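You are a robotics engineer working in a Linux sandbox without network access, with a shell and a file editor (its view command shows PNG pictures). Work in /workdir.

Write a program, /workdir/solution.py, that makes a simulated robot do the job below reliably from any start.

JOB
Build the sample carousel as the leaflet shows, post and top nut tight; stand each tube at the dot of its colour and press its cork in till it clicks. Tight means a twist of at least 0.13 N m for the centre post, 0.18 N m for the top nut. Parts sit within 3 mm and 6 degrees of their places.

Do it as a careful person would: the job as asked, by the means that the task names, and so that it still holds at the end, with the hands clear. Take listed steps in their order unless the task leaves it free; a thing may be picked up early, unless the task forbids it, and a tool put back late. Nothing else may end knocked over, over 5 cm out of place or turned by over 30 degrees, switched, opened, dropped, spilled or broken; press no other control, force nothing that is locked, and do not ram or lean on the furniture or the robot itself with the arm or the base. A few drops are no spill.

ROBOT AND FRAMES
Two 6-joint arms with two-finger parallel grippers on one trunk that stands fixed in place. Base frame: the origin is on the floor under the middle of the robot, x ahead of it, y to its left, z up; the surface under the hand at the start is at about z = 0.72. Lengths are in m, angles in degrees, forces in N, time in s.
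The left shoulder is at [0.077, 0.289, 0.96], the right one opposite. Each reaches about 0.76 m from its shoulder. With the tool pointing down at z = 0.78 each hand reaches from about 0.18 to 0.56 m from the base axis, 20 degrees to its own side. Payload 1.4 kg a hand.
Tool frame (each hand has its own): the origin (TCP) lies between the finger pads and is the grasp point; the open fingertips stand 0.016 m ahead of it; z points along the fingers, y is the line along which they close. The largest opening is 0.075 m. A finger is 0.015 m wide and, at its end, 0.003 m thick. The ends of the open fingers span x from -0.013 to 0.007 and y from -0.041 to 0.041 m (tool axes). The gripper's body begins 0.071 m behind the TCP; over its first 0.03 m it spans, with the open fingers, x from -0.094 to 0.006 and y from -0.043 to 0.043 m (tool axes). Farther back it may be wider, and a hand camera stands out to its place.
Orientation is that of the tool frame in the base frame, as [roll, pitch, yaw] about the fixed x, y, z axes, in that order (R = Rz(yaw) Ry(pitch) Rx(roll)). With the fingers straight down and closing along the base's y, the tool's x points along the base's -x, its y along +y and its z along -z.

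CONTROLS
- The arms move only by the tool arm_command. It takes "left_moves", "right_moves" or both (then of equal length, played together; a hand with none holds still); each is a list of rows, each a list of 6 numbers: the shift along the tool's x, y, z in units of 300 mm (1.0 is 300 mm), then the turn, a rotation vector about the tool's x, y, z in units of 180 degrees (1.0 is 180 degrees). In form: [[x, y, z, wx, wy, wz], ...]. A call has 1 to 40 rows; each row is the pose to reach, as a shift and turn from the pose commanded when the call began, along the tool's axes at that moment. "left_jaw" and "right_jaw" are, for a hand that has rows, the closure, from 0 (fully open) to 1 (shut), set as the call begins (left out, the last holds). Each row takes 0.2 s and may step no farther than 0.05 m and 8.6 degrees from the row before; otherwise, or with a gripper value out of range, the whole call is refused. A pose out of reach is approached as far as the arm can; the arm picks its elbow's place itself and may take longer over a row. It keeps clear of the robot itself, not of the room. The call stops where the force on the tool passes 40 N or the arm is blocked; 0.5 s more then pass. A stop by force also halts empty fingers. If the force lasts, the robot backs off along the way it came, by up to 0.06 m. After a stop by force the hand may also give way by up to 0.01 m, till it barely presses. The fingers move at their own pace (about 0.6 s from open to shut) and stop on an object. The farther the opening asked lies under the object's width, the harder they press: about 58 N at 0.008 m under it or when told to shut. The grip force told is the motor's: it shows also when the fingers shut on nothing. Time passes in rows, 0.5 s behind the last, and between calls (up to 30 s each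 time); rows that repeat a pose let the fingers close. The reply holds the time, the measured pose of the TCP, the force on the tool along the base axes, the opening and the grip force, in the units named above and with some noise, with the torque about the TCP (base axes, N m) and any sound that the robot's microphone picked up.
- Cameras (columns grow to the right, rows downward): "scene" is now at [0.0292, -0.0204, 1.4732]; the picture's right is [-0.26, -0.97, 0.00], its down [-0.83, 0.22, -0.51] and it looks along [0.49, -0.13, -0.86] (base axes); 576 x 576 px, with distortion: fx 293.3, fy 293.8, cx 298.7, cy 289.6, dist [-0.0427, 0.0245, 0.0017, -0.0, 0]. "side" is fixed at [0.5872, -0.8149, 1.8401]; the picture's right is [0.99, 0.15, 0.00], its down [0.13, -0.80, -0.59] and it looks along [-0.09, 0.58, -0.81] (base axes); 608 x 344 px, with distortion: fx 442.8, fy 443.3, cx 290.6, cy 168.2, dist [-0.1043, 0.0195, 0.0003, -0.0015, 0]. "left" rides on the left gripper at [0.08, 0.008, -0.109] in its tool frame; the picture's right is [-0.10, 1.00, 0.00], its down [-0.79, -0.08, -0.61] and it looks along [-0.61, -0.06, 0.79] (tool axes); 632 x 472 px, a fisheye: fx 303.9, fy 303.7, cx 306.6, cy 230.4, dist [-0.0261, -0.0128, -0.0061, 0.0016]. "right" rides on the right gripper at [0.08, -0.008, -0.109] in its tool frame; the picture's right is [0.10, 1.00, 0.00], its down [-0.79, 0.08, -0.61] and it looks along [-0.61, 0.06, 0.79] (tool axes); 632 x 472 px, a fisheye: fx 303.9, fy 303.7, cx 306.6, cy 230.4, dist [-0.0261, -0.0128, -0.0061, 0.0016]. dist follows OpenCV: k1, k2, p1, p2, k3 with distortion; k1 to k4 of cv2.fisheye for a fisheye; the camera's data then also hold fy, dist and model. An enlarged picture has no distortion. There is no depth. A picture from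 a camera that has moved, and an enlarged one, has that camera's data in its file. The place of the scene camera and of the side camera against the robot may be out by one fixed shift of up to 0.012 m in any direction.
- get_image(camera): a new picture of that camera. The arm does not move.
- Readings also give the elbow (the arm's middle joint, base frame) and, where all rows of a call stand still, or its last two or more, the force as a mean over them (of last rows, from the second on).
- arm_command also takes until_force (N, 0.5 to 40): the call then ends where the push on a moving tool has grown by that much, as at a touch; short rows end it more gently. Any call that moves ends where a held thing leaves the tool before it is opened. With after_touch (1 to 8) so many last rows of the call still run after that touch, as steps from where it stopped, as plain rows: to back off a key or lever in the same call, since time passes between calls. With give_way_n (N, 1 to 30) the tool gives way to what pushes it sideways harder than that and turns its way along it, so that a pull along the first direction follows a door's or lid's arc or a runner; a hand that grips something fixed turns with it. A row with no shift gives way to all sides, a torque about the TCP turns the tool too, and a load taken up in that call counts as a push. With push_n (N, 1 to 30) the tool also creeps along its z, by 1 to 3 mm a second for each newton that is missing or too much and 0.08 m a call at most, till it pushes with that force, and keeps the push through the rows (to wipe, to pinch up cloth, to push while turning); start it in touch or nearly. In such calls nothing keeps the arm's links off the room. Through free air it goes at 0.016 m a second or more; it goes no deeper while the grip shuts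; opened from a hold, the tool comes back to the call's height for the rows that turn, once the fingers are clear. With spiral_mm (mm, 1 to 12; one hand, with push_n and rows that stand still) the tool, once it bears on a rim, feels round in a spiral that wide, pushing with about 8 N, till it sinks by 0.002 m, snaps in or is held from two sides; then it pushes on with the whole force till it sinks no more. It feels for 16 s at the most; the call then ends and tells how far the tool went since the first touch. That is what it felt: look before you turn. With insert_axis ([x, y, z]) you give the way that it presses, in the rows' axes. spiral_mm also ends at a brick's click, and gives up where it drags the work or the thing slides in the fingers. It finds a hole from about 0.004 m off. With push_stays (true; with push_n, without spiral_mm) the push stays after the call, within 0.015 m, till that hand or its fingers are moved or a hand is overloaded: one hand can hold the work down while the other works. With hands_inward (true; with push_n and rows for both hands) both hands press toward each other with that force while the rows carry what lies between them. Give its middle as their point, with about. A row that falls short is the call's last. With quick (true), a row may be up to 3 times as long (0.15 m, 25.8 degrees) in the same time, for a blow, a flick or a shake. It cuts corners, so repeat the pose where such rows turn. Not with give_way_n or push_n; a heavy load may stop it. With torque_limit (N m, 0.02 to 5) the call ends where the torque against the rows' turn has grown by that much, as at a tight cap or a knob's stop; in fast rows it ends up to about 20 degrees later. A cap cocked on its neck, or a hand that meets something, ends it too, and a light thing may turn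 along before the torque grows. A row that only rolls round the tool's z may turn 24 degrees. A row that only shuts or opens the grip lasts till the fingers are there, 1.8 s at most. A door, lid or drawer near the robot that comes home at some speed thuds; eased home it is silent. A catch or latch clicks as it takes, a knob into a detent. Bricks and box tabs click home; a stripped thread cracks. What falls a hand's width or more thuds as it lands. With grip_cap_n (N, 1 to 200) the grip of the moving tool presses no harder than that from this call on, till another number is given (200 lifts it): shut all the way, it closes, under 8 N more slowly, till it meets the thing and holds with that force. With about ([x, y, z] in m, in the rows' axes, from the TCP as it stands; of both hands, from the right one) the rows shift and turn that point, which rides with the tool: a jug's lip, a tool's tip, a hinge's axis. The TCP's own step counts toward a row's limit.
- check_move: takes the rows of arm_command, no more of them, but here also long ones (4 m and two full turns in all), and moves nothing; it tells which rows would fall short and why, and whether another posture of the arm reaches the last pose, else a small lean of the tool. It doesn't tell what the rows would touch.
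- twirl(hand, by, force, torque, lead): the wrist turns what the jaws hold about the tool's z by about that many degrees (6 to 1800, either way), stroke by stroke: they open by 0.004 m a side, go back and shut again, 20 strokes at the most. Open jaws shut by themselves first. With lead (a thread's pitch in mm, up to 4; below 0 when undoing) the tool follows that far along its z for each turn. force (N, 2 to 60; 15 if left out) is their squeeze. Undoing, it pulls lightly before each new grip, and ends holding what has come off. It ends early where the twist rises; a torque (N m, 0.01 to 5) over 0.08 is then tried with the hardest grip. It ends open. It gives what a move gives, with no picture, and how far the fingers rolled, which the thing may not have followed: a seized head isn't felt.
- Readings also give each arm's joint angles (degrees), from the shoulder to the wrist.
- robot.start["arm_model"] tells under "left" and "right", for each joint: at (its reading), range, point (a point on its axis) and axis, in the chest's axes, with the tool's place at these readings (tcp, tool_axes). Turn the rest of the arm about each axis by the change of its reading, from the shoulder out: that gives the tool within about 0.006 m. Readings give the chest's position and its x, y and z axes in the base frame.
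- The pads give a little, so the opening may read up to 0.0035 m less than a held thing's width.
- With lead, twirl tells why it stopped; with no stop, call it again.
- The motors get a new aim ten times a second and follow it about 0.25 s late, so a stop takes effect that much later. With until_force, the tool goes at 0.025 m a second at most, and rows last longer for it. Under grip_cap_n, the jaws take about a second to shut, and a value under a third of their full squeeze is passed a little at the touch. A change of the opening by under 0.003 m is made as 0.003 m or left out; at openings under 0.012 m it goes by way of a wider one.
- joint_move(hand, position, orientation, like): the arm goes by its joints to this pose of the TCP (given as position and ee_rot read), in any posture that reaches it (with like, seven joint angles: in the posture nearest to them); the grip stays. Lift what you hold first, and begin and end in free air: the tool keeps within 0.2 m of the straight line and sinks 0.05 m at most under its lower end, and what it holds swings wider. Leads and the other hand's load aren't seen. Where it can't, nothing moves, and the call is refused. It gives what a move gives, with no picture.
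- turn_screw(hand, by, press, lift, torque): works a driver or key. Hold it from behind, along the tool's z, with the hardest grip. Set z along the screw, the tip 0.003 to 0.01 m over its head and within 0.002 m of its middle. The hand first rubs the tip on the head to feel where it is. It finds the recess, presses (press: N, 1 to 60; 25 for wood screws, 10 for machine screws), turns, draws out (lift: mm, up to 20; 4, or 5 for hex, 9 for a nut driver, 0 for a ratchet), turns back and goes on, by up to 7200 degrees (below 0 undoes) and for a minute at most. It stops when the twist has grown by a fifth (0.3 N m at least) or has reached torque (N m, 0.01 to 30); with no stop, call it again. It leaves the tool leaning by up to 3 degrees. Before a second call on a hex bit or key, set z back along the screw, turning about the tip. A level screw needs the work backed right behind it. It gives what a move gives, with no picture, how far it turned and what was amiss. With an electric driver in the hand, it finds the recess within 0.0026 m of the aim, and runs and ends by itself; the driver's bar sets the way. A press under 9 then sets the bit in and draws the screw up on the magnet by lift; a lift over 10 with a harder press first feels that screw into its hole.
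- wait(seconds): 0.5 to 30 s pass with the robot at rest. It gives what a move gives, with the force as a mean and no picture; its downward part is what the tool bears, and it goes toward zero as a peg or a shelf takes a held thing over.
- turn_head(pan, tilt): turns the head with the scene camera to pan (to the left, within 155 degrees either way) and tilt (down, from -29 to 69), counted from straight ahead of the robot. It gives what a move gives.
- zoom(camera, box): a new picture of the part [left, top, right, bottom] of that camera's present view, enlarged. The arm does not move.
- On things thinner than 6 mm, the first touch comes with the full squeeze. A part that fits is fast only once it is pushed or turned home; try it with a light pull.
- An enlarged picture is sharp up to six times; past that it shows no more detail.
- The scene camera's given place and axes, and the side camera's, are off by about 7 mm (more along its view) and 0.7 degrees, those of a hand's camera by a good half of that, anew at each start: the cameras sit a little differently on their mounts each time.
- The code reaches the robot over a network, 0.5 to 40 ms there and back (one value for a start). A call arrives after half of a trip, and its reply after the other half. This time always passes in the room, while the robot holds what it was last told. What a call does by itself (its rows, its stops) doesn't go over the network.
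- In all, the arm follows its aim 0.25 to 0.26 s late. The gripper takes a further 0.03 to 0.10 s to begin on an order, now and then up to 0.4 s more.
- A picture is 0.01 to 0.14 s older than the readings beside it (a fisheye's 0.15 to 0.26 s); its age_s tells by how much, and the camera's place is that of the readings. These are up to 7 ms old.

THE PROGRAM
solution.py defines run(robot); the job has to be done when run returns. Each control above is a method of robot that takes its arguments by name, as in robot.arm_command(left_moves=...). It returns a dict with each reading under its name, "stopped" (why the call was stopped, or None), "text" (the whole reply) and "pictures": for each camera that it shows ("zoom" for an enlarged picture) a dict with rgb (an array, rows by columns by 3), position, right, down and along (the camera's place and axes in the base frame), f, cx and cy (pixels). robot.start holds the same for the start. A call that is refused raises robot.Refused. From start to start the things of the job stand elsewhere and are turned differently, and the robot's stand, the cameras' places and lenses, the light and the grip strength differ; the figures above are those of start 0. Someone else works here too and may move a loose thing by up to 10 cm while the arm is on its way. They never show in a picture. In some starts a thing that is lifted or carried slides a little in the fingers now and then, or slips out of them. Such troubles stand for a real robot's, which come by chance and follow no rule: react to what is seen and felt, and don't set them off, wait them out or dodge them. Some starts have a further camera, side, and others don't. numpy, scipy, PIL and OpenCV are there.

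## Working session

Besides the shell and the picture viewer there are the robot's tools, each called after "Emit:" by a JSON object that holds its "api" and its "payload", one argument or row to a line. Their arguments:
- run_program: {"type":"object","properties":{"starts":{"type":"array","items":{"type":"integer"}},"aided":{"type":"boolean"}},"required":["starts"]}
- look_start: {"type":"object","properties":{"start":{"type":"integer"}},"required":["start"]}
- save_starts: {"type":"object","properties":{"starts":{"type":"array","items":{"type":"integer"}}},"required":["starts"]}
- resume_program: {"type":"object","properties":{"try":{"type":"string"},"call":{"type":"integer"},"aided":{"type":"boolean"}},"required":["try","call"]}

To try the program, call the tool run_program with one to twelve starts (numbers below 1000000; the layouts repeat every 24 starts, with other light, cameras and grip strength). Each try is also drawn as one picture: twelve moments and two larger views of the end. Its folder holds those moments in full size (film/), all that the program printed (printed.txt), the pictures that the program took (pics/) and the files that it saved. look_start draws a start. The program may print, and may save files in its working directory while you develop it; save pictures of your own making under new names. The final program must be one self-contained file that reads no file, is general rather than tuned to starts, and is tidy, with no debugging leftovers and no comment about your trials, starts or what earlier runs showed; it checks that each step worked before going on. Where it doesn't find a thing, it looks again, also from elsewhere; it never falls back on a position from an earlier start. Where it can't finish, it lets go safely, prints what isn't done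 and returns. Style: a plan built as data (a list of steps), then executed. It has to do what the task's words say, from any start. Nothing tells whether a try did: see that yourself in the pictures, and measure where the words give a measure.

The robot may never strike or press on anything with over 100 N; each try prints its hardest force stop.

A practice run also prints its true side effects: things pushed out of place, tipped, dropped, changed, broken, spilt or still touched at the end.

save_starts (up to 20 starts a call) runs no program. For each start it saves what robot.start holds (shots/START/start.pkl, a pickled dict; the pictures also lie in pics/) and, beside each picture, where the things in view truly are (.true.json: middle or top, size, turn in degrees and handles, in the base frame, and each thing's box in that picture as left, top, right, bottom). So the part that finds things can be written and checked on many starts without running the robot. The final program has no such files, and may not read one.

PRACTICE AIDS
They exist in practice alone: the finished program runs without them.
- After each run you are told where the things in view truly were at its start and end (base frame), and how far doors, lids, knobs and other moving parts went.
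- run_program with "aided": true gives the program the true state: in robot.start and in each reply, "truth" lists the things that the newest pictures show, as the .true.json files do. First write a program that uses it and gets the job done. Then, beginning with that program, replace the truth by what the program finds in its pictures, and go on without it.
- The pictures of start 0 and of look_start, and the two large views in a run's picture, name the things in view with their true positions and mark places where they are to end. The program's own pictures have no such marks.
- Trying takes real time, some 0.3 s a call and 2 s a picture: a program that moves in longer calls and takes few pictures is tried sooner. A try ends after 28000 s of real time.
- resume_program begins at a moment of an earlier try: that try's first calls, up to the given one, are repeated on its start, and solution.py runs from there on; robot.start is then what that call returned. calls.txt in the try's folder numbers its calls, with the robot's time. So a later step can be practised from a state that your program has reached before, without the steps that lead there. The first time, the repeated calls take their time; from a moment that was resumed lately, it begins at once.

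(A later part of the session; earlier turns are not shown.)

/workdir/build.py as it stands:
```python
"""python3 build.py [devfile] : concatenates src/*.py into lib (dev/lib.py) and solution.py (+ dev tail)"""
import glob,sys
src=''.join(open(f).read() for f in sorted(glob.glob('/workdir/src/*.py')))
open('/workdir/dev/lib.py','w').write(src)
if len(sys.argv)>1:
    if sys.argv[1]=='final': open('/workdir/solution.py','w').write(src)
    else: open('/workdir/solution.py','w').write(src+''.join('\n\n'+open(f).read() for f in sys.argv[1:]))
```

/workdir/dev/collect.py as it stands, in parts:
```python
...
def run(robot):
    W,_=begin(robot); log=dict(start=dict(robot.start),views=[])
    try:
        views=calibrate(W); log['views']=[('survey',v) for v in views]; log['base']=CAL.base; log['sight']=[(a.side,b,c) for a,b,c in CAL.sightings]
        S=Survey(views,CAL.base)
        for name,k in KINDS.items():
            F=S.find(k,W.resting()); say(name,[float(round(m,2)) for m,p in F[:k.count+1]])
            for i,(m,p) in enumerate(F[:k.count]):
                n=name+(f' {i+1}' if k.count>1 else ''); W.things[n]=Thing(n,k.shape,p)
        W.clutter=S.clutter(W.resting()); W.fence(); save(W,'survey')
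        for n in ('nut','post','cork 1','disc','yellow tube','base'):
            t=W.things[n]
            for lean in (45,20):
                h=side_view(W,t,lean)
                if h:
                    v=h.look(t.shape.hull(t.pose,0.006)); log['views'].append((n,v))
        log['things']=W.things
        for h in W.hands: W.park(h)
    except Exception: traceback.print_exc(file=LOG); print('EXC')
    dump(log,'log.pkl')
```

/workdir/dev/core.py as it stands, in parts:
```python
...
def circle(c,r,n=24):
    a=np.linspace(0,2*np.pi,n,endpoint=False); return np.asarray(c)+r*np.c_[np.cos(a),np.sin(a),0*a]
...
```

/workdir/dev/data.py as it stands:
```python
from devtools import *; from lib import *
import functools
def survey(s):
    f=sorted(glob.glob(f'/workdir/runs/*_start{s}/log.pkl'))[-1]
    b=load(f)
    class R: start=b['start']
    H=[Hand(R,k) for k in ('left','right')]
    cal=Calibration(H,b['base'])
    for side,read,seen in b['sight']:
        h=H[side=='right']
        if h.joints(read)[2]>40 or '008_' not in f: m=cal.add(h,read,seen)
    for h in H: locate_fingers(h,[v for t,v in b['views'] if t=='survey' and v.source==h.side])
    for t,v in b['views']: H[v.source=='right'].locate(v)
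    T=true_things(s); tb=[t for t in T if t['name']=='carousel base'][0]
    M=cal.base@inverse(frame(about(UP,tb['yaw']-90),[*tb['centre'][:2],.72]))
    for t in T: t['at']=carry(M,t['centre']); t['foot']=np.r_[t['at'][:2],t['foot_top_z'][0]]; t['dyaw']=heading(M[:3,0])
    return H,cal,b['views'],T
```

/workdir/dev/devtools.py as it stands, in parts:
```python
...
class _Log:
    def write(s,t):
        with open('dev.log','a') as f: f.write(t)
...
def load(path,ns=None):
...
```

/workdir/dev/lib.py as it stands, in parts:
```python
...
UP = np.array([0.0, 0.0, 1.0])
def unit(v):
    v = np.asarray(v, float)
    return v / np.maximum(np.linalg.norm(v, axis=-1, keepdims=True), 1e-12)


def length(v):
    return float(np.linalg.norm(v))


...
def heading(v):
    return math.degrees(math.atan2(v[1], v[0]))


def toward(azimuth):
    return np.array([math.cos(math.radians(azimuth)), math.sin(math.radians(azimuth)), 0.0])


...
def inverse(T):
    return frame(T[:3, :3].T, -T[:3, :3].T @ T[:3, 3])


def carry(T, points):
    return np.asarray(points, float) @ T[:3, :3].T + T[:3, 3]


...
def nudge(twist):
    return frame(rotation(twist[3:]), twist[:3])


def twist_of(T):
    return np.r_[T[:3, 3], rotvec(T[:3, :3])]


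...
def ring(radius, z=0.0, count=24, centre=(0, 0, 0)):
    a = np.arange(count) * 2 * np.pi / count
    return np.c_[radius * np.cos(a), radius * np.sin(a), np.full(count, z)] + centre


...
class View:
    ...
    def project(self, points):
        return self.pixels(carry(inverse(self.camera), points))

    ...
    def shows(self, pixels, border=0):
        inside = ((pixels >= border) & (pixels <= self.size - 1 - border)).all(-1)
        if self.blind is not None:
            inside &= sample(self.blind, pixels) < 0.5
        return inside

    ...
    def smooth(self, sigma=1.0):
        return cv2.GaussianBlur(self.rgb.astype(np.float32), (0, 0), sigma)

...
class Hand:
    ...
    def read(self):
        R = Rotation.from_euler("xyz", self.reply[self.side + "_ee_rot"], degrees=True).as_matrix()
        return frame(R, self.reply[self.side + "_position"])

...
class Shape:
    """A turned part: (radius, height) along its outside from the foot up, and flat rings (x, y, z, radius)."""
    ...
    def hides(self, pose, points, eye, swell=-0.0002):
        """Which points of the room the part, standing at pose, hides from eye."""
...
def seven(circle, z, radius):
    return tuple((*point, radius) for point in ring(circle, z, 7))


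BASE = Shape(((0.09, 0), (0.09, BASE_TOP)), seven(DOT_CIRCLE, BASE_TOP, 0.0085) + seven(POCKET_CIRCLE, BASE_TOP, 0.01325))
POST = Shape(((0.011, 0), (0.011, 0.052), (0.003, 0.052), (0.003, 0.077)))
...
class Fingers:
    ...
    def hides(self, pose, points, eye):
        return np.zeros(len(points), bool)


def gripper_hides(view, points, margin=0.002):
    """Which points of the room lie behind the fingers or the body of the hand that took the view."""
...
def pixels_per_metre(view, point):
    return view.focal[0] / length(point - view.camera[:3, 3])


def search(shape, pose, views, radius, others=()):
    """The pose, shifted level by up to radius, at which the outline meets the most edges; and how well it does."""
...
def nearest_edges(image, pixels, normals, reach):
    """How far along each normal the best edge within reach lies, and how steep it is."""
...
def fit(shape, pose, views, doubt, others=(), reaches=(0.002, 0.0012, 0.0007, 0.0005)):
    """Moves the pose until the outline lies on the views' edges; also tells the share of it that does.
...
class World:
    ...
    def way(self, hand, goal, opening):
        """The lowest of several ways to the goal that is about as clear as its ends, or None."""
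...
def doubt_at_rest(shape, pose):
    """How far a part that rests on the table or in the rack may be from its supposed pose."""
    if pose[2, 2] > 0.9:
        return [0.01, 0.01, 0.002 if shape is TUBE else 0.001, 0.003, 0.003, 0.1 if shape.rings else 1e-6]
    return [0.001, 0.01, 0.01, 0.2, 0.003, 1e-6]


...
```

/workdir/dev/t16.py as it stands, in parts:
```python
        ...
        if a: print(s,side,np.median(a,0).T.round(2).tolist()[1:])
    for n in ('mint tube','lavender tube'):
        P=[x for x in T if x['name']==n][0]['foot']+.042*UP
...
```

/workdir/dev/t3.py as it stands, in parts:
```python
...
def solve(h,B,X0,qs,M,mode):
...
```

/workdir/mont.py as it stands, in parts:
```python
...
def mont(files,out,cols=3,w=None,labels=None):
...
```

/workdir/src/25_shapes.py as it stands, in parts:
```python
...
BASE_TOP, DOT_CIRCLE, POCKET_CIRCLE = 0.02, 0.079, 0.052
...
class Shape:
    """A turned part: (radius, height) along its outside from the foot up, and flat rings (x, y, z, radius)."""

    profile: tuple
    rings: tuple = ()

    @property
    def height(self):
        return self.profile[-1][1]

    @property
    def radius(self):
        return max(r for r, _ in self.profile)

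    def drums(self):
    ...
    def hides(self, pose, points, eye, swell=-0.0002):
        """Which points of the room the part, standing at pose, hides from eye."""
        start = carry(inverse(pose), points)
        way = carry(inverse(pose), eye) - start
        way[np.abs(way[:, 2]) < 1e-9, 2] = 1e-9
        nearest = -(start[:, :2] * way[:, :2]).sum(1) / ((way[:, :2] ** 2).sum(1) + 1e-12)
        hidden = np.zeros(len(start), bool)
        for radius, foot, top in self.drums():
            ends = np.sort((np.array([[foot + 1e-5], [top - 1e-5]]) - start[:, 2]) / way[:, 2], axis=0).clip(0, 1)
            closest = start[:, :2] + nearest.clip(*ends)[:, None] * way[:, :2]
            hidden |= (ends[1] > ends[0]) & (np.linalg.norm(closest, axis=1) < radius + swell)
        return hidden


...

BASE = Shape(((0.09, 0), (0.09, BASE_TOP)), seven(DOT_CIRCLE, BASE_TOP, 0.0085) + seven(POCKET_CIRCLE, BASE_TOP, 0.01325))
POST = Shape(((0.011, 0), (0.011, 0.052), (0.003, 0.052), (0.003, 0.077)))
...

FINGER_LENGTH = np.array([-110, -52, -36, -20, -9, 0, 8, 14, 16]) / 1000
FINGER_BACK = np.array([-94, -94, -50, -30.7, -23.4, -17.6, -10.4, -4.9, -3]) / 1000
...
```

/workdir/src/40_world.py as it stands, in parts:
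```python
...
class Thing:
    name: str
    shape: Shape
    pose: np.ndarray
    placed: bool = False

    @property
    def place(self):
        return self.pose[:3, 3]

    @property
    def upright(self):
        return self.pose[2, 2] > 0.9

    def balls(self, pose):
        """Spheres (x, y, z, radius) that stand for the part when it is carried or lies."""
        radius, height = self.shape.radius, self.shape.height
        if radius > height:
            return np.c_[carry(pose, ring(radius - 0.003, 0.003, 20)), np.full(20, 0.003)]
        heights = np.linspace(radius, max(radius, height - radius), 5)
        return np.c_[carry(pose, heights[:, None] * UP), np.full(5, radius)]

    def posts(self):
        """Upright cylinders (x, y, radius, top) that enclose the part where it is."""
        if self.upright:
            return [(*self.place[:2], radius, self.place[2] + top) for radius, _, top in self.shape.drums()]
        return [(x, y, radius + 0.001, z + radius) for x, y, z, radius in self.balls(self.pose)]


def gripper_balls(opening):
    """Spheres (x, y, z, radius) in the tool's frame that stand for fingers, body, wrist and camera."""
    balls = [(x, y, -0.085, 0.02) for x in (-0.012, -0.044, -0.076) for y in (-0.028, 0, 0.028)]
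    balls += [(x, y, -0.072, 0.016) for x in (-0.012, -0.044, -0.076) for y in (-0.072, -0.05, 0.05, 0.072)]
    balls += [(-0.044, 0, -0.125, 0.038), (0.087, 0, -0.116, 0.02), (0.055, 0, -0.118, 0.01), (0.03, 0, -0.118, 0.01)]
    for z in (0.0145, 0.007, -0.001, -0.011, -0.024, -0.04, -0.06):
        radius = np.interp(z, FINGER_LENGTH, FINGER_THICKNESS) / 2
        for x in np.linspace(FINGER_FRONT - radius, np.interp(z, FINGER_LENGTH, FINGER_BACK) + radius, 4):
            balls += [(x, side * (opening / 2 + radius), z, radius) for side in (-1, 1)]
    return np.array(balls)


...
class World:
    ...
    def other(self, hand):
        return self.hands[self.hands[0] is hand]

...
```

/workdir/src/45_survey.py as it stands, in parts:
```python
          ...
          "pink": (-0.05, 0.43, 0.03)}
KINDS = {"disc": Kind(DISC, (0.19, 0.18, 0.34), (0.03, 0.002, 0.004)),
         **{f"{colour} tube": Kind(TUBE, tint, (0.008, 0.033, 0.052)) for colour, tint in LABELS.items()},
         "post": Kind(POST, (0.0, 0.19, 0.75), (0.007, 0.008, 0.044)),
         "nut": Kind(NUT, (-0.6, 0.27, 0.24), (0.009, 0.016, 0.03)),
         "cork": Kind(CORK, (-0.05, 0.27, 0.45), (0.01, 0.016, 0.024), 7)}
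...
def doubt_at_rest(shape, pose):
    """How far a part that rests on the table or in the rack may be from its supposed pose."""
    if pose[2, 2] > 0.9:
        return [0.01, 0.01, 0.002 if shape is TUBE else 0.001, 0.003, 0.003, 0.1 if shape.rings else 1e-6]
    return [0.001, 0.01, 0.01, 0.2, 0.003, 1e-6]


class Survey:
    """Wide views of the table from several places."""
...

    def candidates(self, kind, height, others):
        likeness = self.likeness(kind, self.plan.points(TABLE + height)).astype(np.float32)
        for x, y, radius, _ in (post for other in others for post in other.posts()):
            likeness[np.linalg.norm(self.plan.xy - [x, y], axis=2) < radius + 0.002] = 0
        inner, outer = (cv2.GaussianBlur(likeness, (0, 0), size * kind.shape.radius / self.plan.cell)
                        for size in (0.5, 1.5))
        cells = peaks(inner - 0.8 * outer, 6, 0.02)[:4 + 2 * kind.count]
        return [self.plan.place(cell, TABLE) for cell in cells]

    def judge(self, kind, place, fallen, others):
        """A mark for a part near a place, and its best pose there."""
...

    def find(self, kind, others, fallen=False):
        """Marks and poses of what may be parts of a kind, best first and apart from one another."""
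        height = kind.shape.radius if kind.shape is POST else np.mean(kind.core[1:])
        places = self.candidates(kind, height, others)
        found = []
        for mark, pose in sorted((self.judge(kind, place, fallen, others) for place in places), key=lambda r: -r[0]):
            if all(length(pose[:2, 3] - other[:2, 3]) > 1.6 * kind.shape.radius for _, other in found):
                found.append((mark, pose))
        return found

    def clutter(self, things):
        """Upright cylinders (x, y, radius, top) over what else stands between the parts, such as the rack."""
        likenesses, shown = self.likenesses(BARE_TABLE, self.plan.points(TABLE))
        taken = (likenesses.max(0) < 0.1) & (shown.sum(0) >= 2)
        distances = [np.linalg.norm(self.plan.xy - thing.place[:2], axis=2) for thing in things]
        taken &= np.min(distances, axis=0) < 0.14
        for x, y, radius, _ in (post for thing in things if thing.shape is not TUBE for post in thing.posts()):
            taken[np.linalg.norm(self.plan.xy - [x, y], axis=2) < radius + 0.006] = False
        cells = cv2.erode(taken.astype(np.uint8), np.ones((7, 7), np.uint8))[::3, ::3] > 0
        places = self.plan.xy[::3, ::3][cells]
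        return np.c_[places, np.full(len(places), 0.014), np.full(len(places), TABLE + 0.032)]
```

View /workdir/v/a.png

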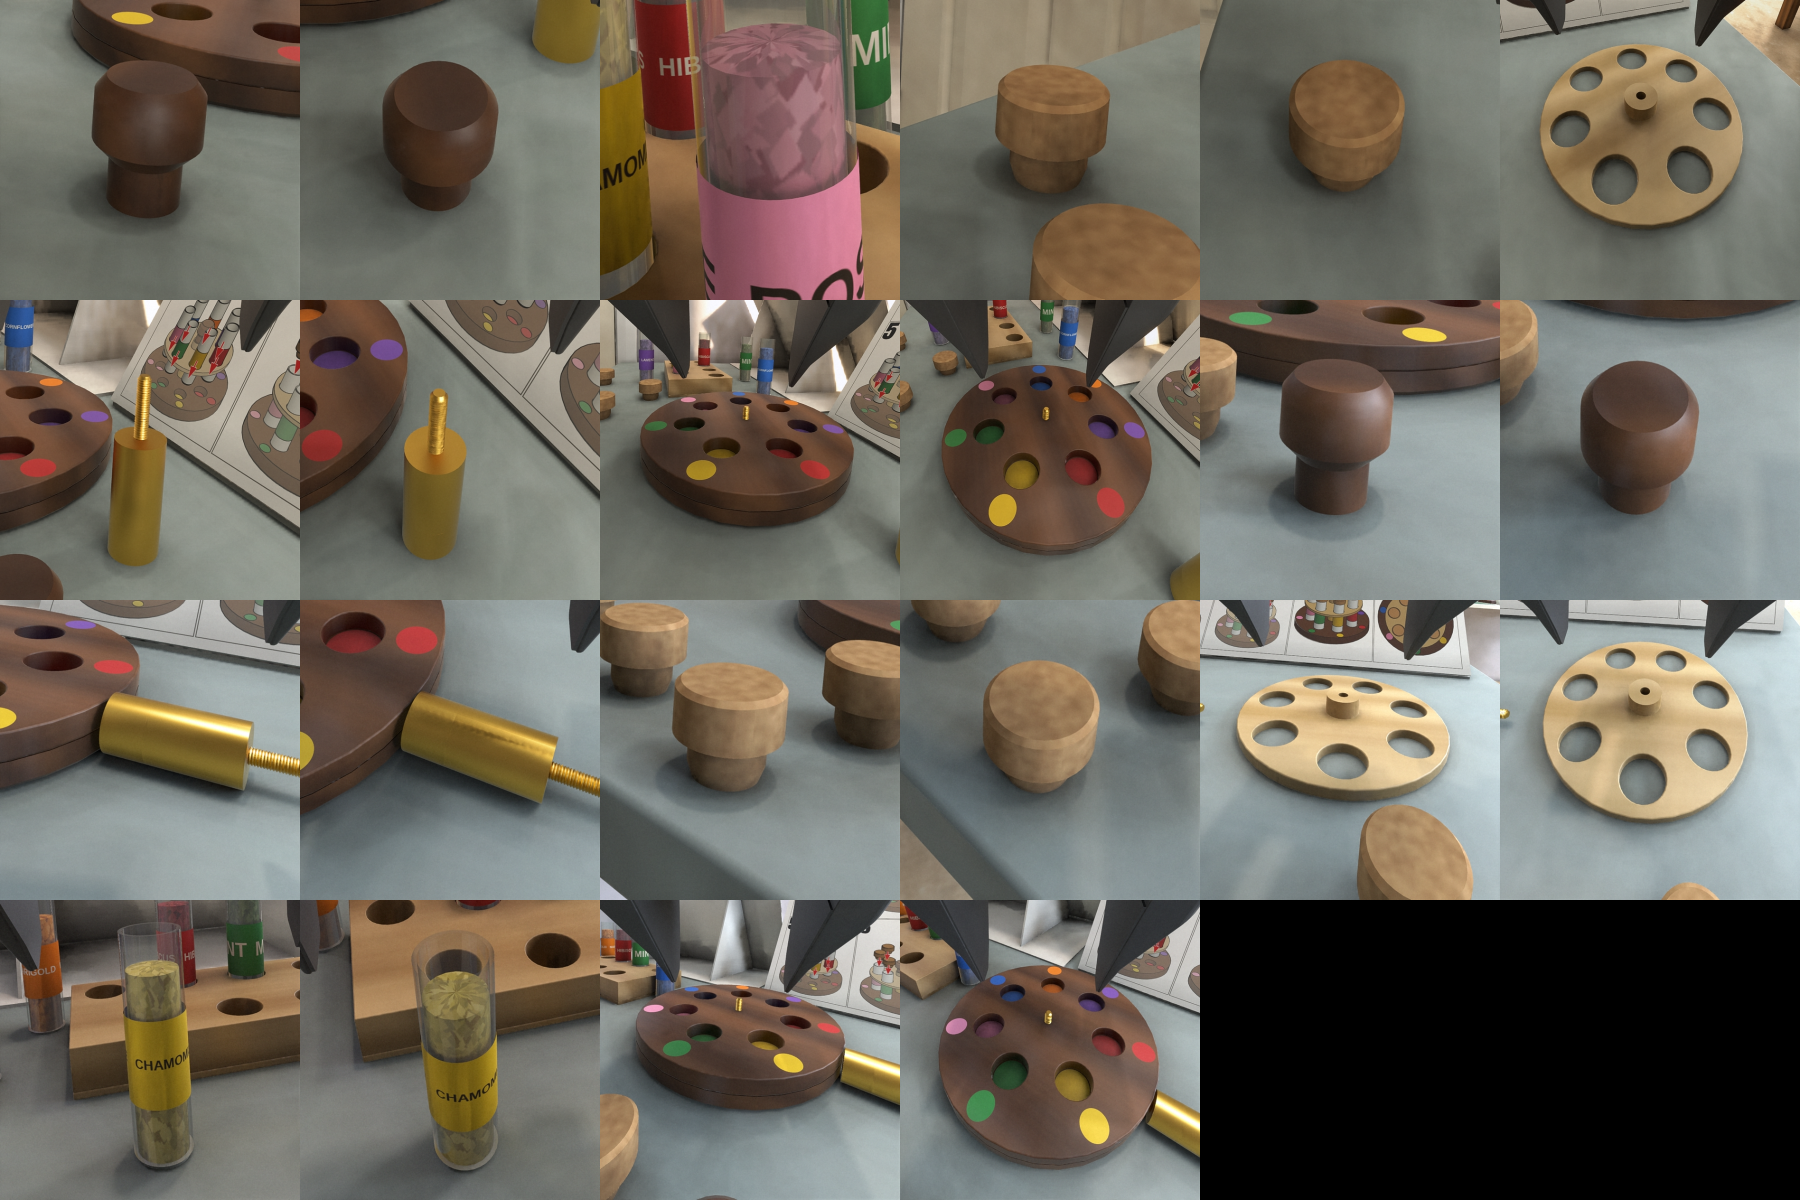

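```bash
cd /workdir; cat > dev/prof.py <<'E'
from devtools import *; from lib import *
import sys; sys.path.insert(0,'/workdir'); from mont import mont
def outl(prof,rings,eye):
    P=[];D=[]
    for x,y,z,r in [(0,0,z,r) for r,z in prof]+list(rings):
        c=ring(1.,0,48); P.append(r*c+[x,y,z]); D.append(np.cross(UP,c))
    for (r0,z0),(r1,z1) in zip(prof,prof[1:]):
        cs=(r0+(r1-r0)*(eye[2]-z0)/max(z1-z0,1e-4))/length(eye[:2]); st=np.linspace(.1,.9,8)[:,None]
        for side in (-1,1):
            out=toward(heading(eye)+side*math.degrees(math.acos(np.clip(cs,-1,1))))
            f,t=r0*out+z0*UP,r1*out+z1*UP; P.append(f+st*(t-f)); D.append(np.tile(unit(t-f)*(abs(cs)<1 and z1-z0>.0015),(8,1)))
    return np.concatenate(P),np.concatenate(D)
def measure(name,make,q0,doubt,views,poses,reaches=(.0015,.001,.0007,.0005,.0004)):
    q=np.array(q0,float); n=len(q); p0=[p.copy() for p in poses]
    for reach in np.repeat(reaches,2):
        N=n+6*len(views); A=np.zeros((N,N)); b=np.zeros(N)
        A[:n,:n]=np.diag(1/np.square(doubt)); b[:n]=(np.array(q0)-q)/np.square(doubt)
        for i,(v,p) in enumerate(zip(views,poses)):
            sl=slice(n+6*i,n+6*i+6); d=np.array([.01,.01,.003,.005,.005,.1]); A[sl,sl]+=np.diag(1/d**2); b[sl]+=twist_of(inverse(p)@p0[i])/d**2
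            eye=v.camera[:3,3]; le=carry(inverse(p),eye); pr,rg=make(q/1e3); sh=Shape(tuple(pr),tuple(rg))
            L,D=outl(pr,rg,le); W=carry(p,L); px=v.project(W); al=v.project(carry(p,L+1e-4*D))-px
            k=v.shows(px,4)&~sh.hides(p,W,eye)&~gripper_hides(v,W)&(np.abs(D).sum(1)>0); nr=unit(al[:,::-1]*[1,-1])
            sc=pixels_per_metre(v,p[:3,3]); off,st=nearest_edges(v.smooth(max(1,.00015*sc)),px[k],nr[k],max(reach*sc,1.5))
            J=np.zeros((k.sum(),N))
            for j in range(n):
                qq=q.copy(); qq[j]+=.01; J[:,j]=((v.project(carry(p,outl(*make(qq/1e3),le)[0]))-px)*nr).sum(1)[k]/.01
            for j in range(6): J[:,n+6*i+j]=((v.project(carry(p@nudge(1e-5*np.eye(6)[j]),L))-px)*nr).sum(1)[k]/1e-5
            w=np.clip(st-.7,0,2)/2/(1+(2.5*off/(reach*sc))**2)/(.0003*sc)**2
            A+=J.T@(J*w[:,None]); b+=J.T@(off*w); v.pts=px[k]
        x=np.linalg.solve(A,b); q+=x[:n]; poses=[p@nudge(x[n+6*i:n+6*i+6]) for i,p in enumerate(poses)]
    print(name,q.round(2),'sd',np.sqrt(np.diag(np.linalg.inv(A))[:n]).round(2),'z',[float(round(p[2,3],4)) for p in poses])
    fs=[]
    for i,v in enumerate(views):
        im=v.rgb[...,::-1].copy()
        for u in v.pts: cv2.circle(im,tuple((u*16).round().astype(int).tolist()),16,(0,255,0),-1,cv2.LINE_AA,4)
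        f=f'/workdir/v/p_{name}{i}.png'; cv2.imwrite(f,im[::-1,::-1]); fs.append(f)
    return fs
logs=[load(f'/workdir/runs/{r}/log.pkl') for r in ('012_start18','012_start13','010_start15')]
def get(name,shape,which=(0,1,2)):
    V=[];P=[]
    for i in which:
        b=logs[i]
        for n,v in b['views']:
            if n==name:
                p=b['things'][n].pose; p=search(shape,p,[v],.008)[0]; p=fit(shape,p,[v],doubt_at_rest(shape,p))[0]; V.append(v);P.append(p)
    return V,P
def S(make,q): a,b=make(np.array(q)/1e3); return Shape(tuple(a),tuple(b))
F=[]
mk=lambda q:([(q[0],0),(q[0],q[1]),(.015,q[2]),(.015,q[3]),(q[4],.034)],[]); q=[9.8,12.5,17,30,11.3]
F+=measure('nut',mk,q,[2]*5,*get('nut',S(mk,q)))[2:4]
mk=lambda q:([(q[0],0),(q[1],q[2]),(q[1],q[3]),(.015,q[3]),(.015,q[4]),(q[5],.026)],[]); q=[9,10.3,3,12,24.5,13.5]
F+=measure('cork',mk,q,[1.5]*6,*get('cork 1',S(mk,q)))[0:2]
mk=lambda q:([(.072,0),(.072,q[0]),(q[1],q[0]),(q[1],q[2])],list(seven(q[3],q[0],q[4]))+[(0,0,q[2],q[5])]); q=[6,10,18,52,13.5,3.3]
F+=measure('disc',mk,q,[1.5]*6,*get('disc',S(mk,q)))[1:3]
mk=lambda q:([(.0125,0),(q[3],q[0]),(q[3],q[1]),(.0125,.095)],[]); q=[25,57,0,12.6]
F+=measure('tube',mk,q,[1.5]*4,*get('yellow tube',S(mk,q),(1,2)))[0:2]
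mk=lambda q:([(.011,0),(.011,q[0]),(q[1],q[0]),(q[1],q[2]),(q[3],.077)],[]); q=[52,3,75.5,2]
V,P=get('post',S(mk,q),(2,))
for n,v in logs[0]['views']:
    if n=='yellow tube':
        p=logs[0]['things'][n].pose; p=search(POST,p,[v],.015)[0]; V.append(v); P.append(fit(POST,p,[v],doubt_at_rest(POST,p))[0])
F+=measure('post',mk,q,[1.5]*4,V,P)[3:5]
mk=lambda q:([(.09,0),(.09,q[0]),(.09,q[1]),(q[6],q[1]),(q[6],q[7])],list(seven(q[2],q[1],q[3]))+list(seven(q[4],q[1],q[5]))); q=[12,20,79,8.5,52,13.25,3,31]
F+=measure('base',mk,q,[1.5]*8,*get('base',BASE,(0,1)))[0:2]
mont(F,'/workdir/v/a.png',4,480)
E
cd dev; python3 prof.py
```

```text
nut [10.04 11.99 16.98 29.92 11.99] sd [0.04 0.06 0.05 0.05 0.02] z [0.7195, 0.7202, 0.7194, 0.7207, 0.7191, 0.7198, 0.7196]
cork [ 9.19 10.3   2.73 11.92 24.45 13.5 ] sd [0.05 0.06 0.11 0.06 0.04 0.02] z [0.721, 0.7216, 0.7199, 0.7215, 0.7217, 0.7217, 0.7215]
disc [ 6.57 10.45 18.87 52.24 13.7   3.4 ] sd [0.11 0.04 0.12 0.01 0.01 0.02] z [0.7186, 0.7166, 0.7177, 0.7175, 0.7177, 0.7172]
tube [25.02 56.98  0.   12.82] sd [0.1  0.09 1.5  0.03] z [0.7229, 0.7192, 0.7205]
post [51.4   2.9  75.25  2.  ] sd [0.05 0.02 0.07 0.03] z [0.7173, 0.7171, 0.7176, 0.7191, 0.718]
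base [10.74 20.1  79.29  8.54 52.24 13.25  2.83 30.83] sd [0.09 0.07 0.02 0.01 0.02 0.01 0.03 0.08] z [0.7184, 0.7194, 0.7183, 0.7197]
```

View /workdir/v/a.png

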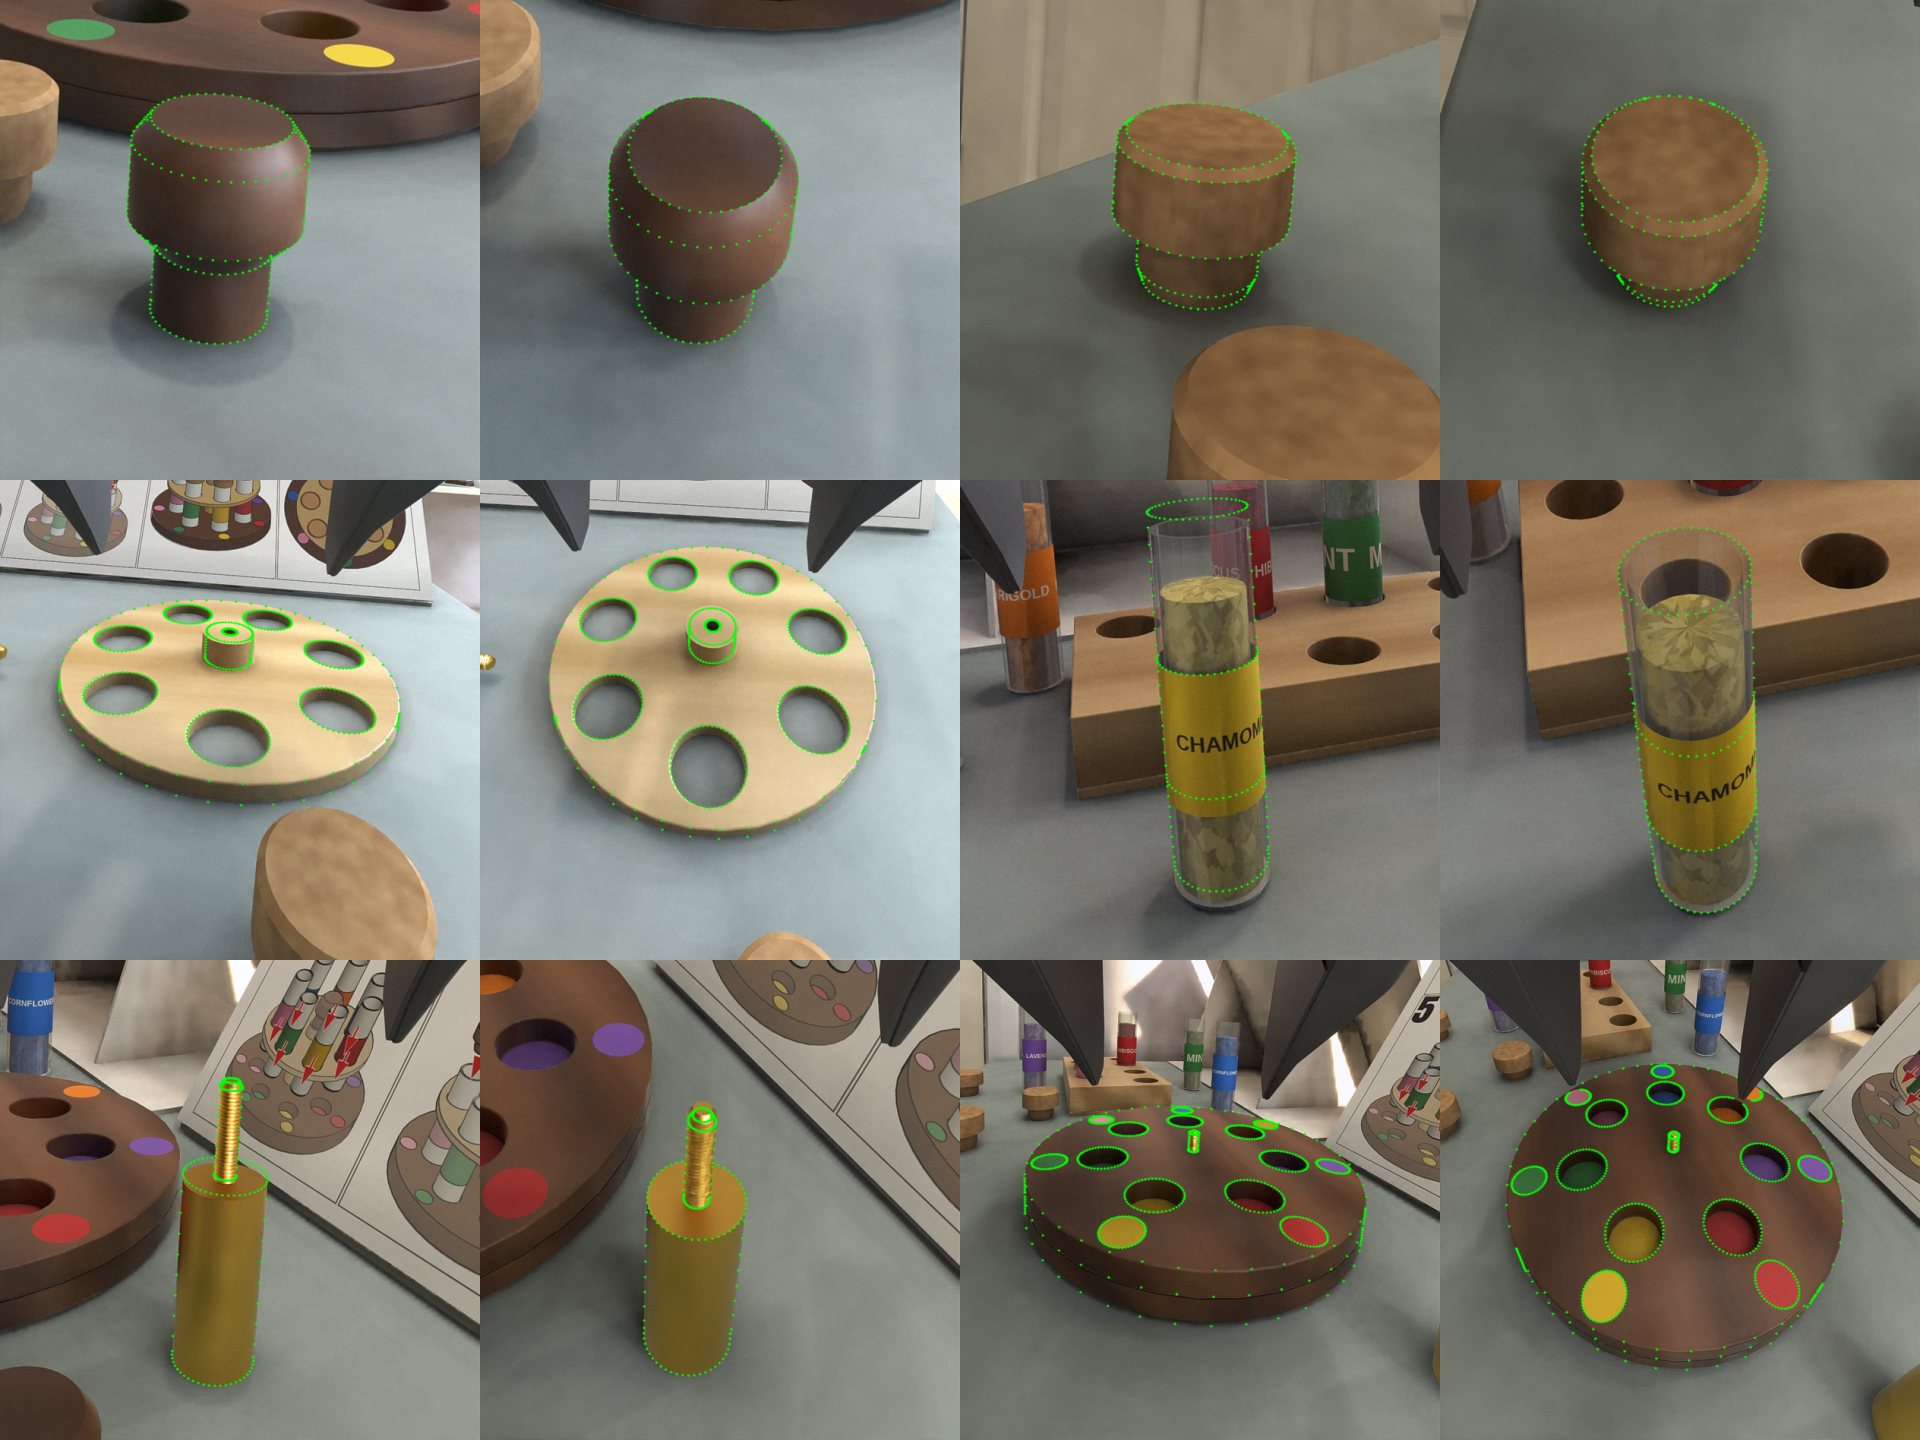

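```bash
cd /workdir; python3 - <<'E'
p='src/25_shapes.py'; s=open(p).read()
a=s.index('BASE = Shape('); b=s.index('FINGER_LENGTH =')
s=s[:a]+'''def millimetres(*pairs):
    return tuple((radius / 1000, height / 1000) for radius, height in pairs)


BASE = Shape(millimetres((89.7, 0), (89.7, 20)),
             seven(DOT_CIRCLE, BASE_TOP, 0.0085) + seven(POCKET_CIRCLE, BASE_TOP, 0.0132))
POST = Shape(millimetres((11, 0), (11, 51.5), (2.9, 51.5), (2.9, 75.5), (2, 77)))
DISC = Shape(millimetres((71.7, 0), (71.7, 6), (10.4, 6), (10.4, 18)),
             seven(POCKET_CIRCLE, 0.006, 0.01365) + ((0, 0, 0.018, 0.0034),))
NUT = Shape(millimetres((10, 0), (10, 12), (15, 17), (15, 30), (12, 34)))
TUBE = Shape(millimetres((12.5, 0), (12.6, 25), (12.6, 61), (12.5, 95)), ((0, 0, 0.078, 0.0108),), clear_above=0.078)
CORK = Shape(millimetres((9.2, 0), (10.3, 2.7), (10.3, 12), (15, 12), (15, 24.5), (13.5, 26)))

'''+s[b:]
s=s.replace('''    rings: tuple = ()
''','''    rings: tuple = ()
    clear_above: float = 1.0
''')
s=s.replace('''            ends = np.sort((np.array([[foot + 1e-5], [top - 1e-5]]) - start[:, 2]) / way[:, 2], axis=0).clip(0, 1)
''','''            levels = np.array([[foot + 1e-5], [min(top, self.clear_above) - 1e-5]])
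            ends = np.sort((levels - start[:, 2]) / way[:, 2], axis=0).clip(0, 1)
''')
open(p,'w').write(s)
p='src/45_survey.py'; s=open(p).read()
s=s.replace("0.1 if shape.rings else 1e-6]","0.1 if shape in (BASE, DISC) else 1e-6]")
open(p,'w').write(s)
s=open('dev/prof.py').read()
s=s[:s.index('F=[]')].replace('sh=Shape(tuple(pr),tuple(rg))','sh=Shape(tuple(pr),tuple(rg),q[2]/1e3)')+'''F=[]
mk=lambda q:([(.0125,0),(q[3],q[0]),(q[3],q[1]),(.0125,.095)],[(0,0,q[2],q[4])]); q=[25,61,78,12.6,10.8]
for n,w in (('yellow tube',(1,2)),('pink tube',(2,)),('purple tube',(2,)),('orange tube',(2,)),('red tube',(2,)),('green tube',(2,)),('blue tube',(2,))):
    F+=measure(n,mk,q,[1.5,1.5,2,.3,.5],*get(n,TUBE,w),reaches=(.002,.0015,.001,.0007,.0005,.0004))[:2]
mont(F,'/workdir/v/a.png',5,380)
'''
open('dev/prof2.py','w').write(s)
E
python3 build.py; cd dev; python3 prof2.py
```

```text
yellow tube [24.84 61.6  78.79 12.79 10.77] sd [0.08 0.07 0.04 0.03 0.03] z [0.7184, 0.719, 0.7205]
pink tube [25.76 61.95 78.96 12.72 10.77] sd [0.17 0.1  0.07 0.03 0.03] z [0.7226, 0.7231, 0.7234]
purple tube [24.71 61.48 78.76 12.7  10.7 ] sd [0.21 0.18 0.13 0.06 0.06] z [0.7192]
orange tube [24.78 61.63 78.78 12.71 10.69] sd [0.2  0.17 0.11 0.05 0.05] z [0.7184]
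red tube [25.89 61.91 78.95 12.66 10.71] sd [0.3  0.18 0.11 0.06 0.05] z [0.7221]
green tube [26.34 62.05 79.03 12.69 10.71] sd [0.3  0.18 0.11 0.06 0.05] z [0.7222]
blue tube [25.8  61.86 78.91 12.68 10.72] sd [0.29 0.18 0.12 0.05 0.05] z [0.723]
```

View /workdir/v/a.png

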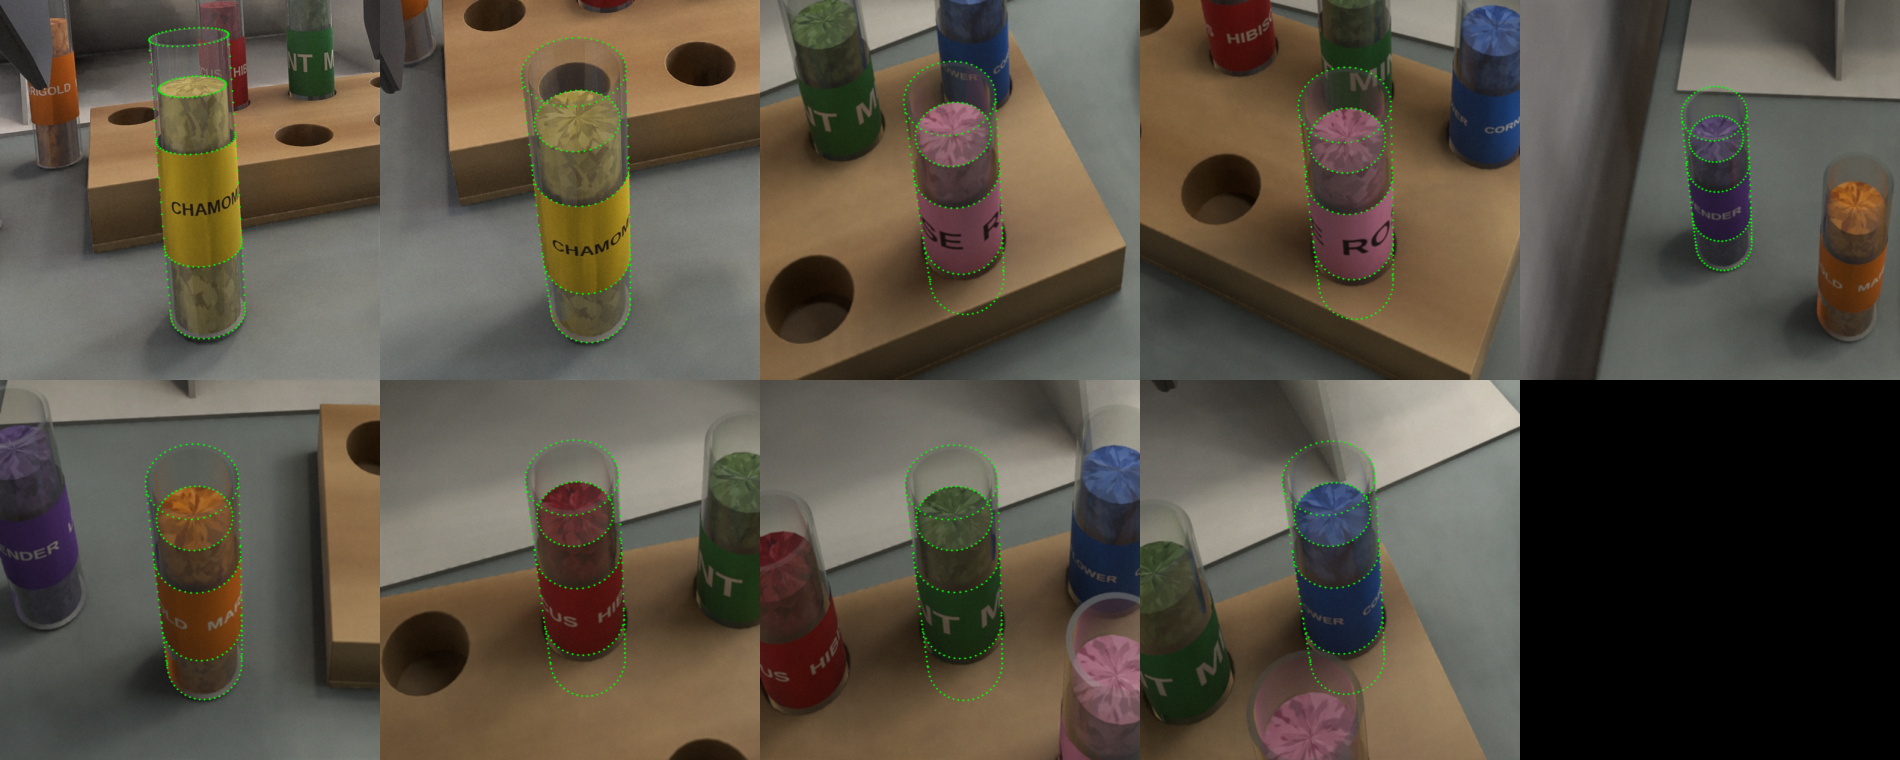

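```bash
cd /workdir; cat dev/t15.py; python3 - <<'E'
p='src/25_shapes.py'; s=open(p).read()
s=s.replace("TUBE = Shape(millimetres((12.5, 0), (12.6, 25), (12.6, 61), (12.5, 95)), ((0, 0, 0.078, 0.0108),), clear_above=0.078)",
"TUBE = Shape(millimetres((12.5, 0), (12.7, 24.8), (12.7, 61.7), (12.5, 95)), ((0, 0, 0.0788, 0.0107),), 0.0788)")
open(p,'w').write(s)
p='src/45_survey.py'; s=open(p).read()
a=s.index('    def find(self'); b=s.index('    def clutter(')
s=s[:a]+'''    def find(self, wanted, others, fallen=False):
        """Kind, mark and pose of the wanted parts (so many of each kind); the best mark wins each place."""
        options = [(*self.judge(KINDS[name], place, fallen, others), name)
                   for name in wanted for place in self.candidates(KINDS[name], others)]
        found, taken = [], list(others)
        for mark, pose, name in sorted(options, key=lambda option: -option[0]):
            thing = Thing(name, KINDS[name].shape, pose)
            if sum(other.kind == name for other, _ in found) < wanted[name] and not any(map(thing.overlaps, taken)):
                found.append((thing, mark))
                taken.append(thing)
        return found

'''+s[b:]
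s=s.replace('''    def candidates(self, kind, height, others):
''','''    def candidates(self, kind, others):
        height = kind.shape.radius if kind.shape is POST else np.mean(kind.core[1:])
''')
s=s.replace("(0.008, 0.033, 0.052)","(0.008, 0.033, 0.055)").replace("(0.03, 0.002, 0.004)","(0.03, 0.004, 0.006)")
open(p,'w').write(s)
p='src/40_world.py'; s=open(p).read()
s=s.replace('''    name: str
    shape''','''    kind: str
    shape''')
s=s.replace('''

def gripper_balls''','''
    def overlaps(self, other):
        mine, theirs = np.array(self.posts()), np.array(other.posts())
        apart = np.linalg.norm(mine[:, None, :2] - theirs[:, :2], axis=2) - mine[:, 2:3] - theirs[:, 2]
        return apart.min() < -0.008


def gripper_balls''')
open(p,'w').write(s)
E
python3 build.py; cat > dev/t15.py <<'E'
from data import *; import time,sys,copy
NAMES={'mint':'green','chamomile':'yellow','hibiscus':'red','lavender':'purple','marigold':'orange','cornflower':'blue','rose':'pink'}
def kind(t):
    n=t['name']; w=n.split()
    return NAMES[w[0]]+' tube' if w[0] in NAMES else w[-1]
for s in map(int,sys.argv[1:]):
    H,cal,V,T=survey(s); t0=time.time()
    S=Survey([v for t,v in V if t=='survey'],cal.base); base=Thing('base',BASE,cal.base)
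    F=S.find({n:k.count+1 for n,k in KINDS.items()},[base]); out=[]; cnt={}
    for th,m in F:
        cnt[th.kind]=cnt.get(th.kind,0)+1
        mid=carry(th.pose,UP*th.shape.height/2); d=min(length((mid-t['at'])[:2]) for t in T if kind(t)==th.kind)*1e3
        if cnt[th.kind]>KINDS[th.kind].count: out.append('(%s %d)'%(th.kind[:3],m*100) if m>.1 else '')
        elif th.kind!='cork' or cnt['cork']==7: out.append('%s %d%s'%(th.kind[:3],m*100,'!%d'%d if d>7 and th.kind!='cork' else ''))
    print(s,' '.join(o for o in out if o),'%.0fs'%(time.time()-t0),flush=True)
E
cd dev; sed -i 's#f=sorted(glob.glob(f./workdir/runs/\*_start{s}/log.pkl.))\[-1\]#f=[f for f in sorted(glob.glob(f"/workdir/runs/*_start{s}/log.pkl")) if os.path.getsize(f)>4e6][-1]#' data.py; ls -la ../runs/0{08,10,11,12}*/log.pkl | awk '{print $5,$9}' | tr '\n' ' '; (OMP_NUM_THREADS=1 python3 t15.py 0 1 2 3 4 5 6 > /tmp/a.txt 2>&1 &  OMP_NUM_THREADS=1 python3 t15.py 7 8 9 11 13 15 18 > /tmp/b.txt 2>&1; wait); echo; cat /tmp/a.txt /tmp/b.txt
```

```text
from data import *
import time
sys.path.insert(0,'..'); from mont import mont
NM={'disc':'tube disc','post':'centre post','nut':'top nut','cork':'cork','green tube':'mint tube','yellow tube':'chamomile tube','red tube':'hibiscus tube','purple tube':'lavender tube','orange tube':'marigold tube','blue tube':'cornflower tube','pink tube':'rose tube'}
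for s in map(int,sys.argv[1:]):
    H,cal,views,T=survey(s); t0=time.time()
    S=Survey([v for t,v in views if t=='survey'],cal.base); others=[Thing('base',BASE,cal.base)]
    out=[]
    for name,k in KINDS.items():
        R=S.find(k,others); tt=[t['at'] for t in T if t['name']==NM[name]]
        d=[1e3*min(length((carry(p,UP*k.shape.height/2)-t)[:2]) for t in tt) for m,p in R[:k.count]]
        out.append('%s %d/%d%s'%(name[:4],100*R[k.count-1][0],100*R[k.count][0] if len(R)>k.count else 0,'' if sum(x<10 for x in d)>=min(len(tt),5) else ' BAD%d'%max(d)))
        others+=[Thing(name,k.shape,p) for m,p in R[:k.count]]
    C=S.clutter(others)
    print(s,len(S.views),len(C),'%.0fs'%(time.time()-t0),' '.join(out))
    im=S.plan.picture(S.views[2],TABLE)[0].astype(np.uint8)[...,::-1].copy()
    for c in C: cv2.circle(im,tuple(((c[:2]-S.plan.low)/.003)[::-1].astype(int).tolist()),1,(0,0,255),-1)
    for t in others:
        for c in t.posts(): cv2.circle(im,tuple(((c[:2]-S.plan.low)/.003)[::-1].astype(int).tolist()),int(c[2]/.003),(0,255,0),1)
    cv2.imwrite(f'../v/plan{s}.png',im[::-1,::-1])
15401779 ../runs/008_start0/log.pkl 14091162 ../runs/008_start1/log.pkl 6520817 ../runs/008_start10/log.pkl 16037260 ../runs/008_start11/log.pkl 14968492 ../runs/008_start2/log.pkl 15012709 ../runs/008_start3/log.pkl 17098580 ../runs/008_start4/log.pkl 14155848 ../runs/008_start5/log.pkl 15671573 ../runs/008_start6/log.pkl 13910627 ../runs/008_start7/log.pkl 15631384 ../runs/008_start8/log.pkl 16604942 ../runs/008_start9/log.pkl 1680593 ../runs/010_start10/log.pkl 1788176 ../runs/010_start13/log.pkl 30439448 ../runs/010_start15/log.pkl 1600620 ../runs/010_start18/log.pkl 5868079 ../runs/011_start1/log.pkl 5817263 ../runs/011_start10/log.pkl 6456104 ../runs/011_start13/log.pkl 6076572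 ../runs/011_start18/log.pkl 24654233 ../runs/012_start13/log.pkl 22864978 ../runs/012_start18/log.pkl 
0 nut 48 cor 40 dis 34 ora 32 pin 24 pur 23 (cor 22) (nut 22) pos 19!22 blu 18 (pos 12) red 11 yel 10 gre 8 18s
Traceback (most recent call last):
  File "/workdir/dev/t15.py", line 7, in <module>
    H,cal,V,T=survey(s); t0=time.time()
              ~~~~~~^^^
  File "/workdir/dev/data.py", line 8, in survey
    cal=Calibration(H,b['base'])
                      ~^^^^^^^^
KeyError: 'base'
7 cor 55 dis 42 nut 38 ora 30 yel 30 blu 30 pin 28 (cor 26) red 25 gre 20 (nut 20) pur 19 pos 14!31 19s
8 cor 50 nut 44 ora 39!7 pos 35 yel 33 pur 28!7 dis 27 pin 27 blu 26 red 23 (nut 21) (cor 18) gre 10 18s
9 nut 39 dis 38 cor 33 pur 23 (cor 22) (nut 21) pin 20 pos 19 ora 18 red 16 blu 13 (pos 12) yel 8 gre 7 19s
11 dis 58 cor 38 pur 34 ora 33 nut 26 pin 24 (nut 23) blu 23 pos 23!7 (cor 22) red 18 (pos 11) gre 10 yel 10 18s
13 dis 61 cor 61 nut 46 pin 37 yel 37 blu 37 red 33 (cor 31) ora 30 pur 25 gre 24 (nut 20) 20s
15 dis 75 cor 58 nut 56 pos 49 ora 41 yel 41 pin 33 red 28 (cor 27) blu 24 (nut 18) pur 16 gre 15 23s
18 dis 70 cor 58 nut 49 pos 43 pur 43 ora 38 blu 38 pin 29 (nut 26) gre 25 (cor 23) red 22 yel 19 (ora 15) (pos 10) 24s
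```

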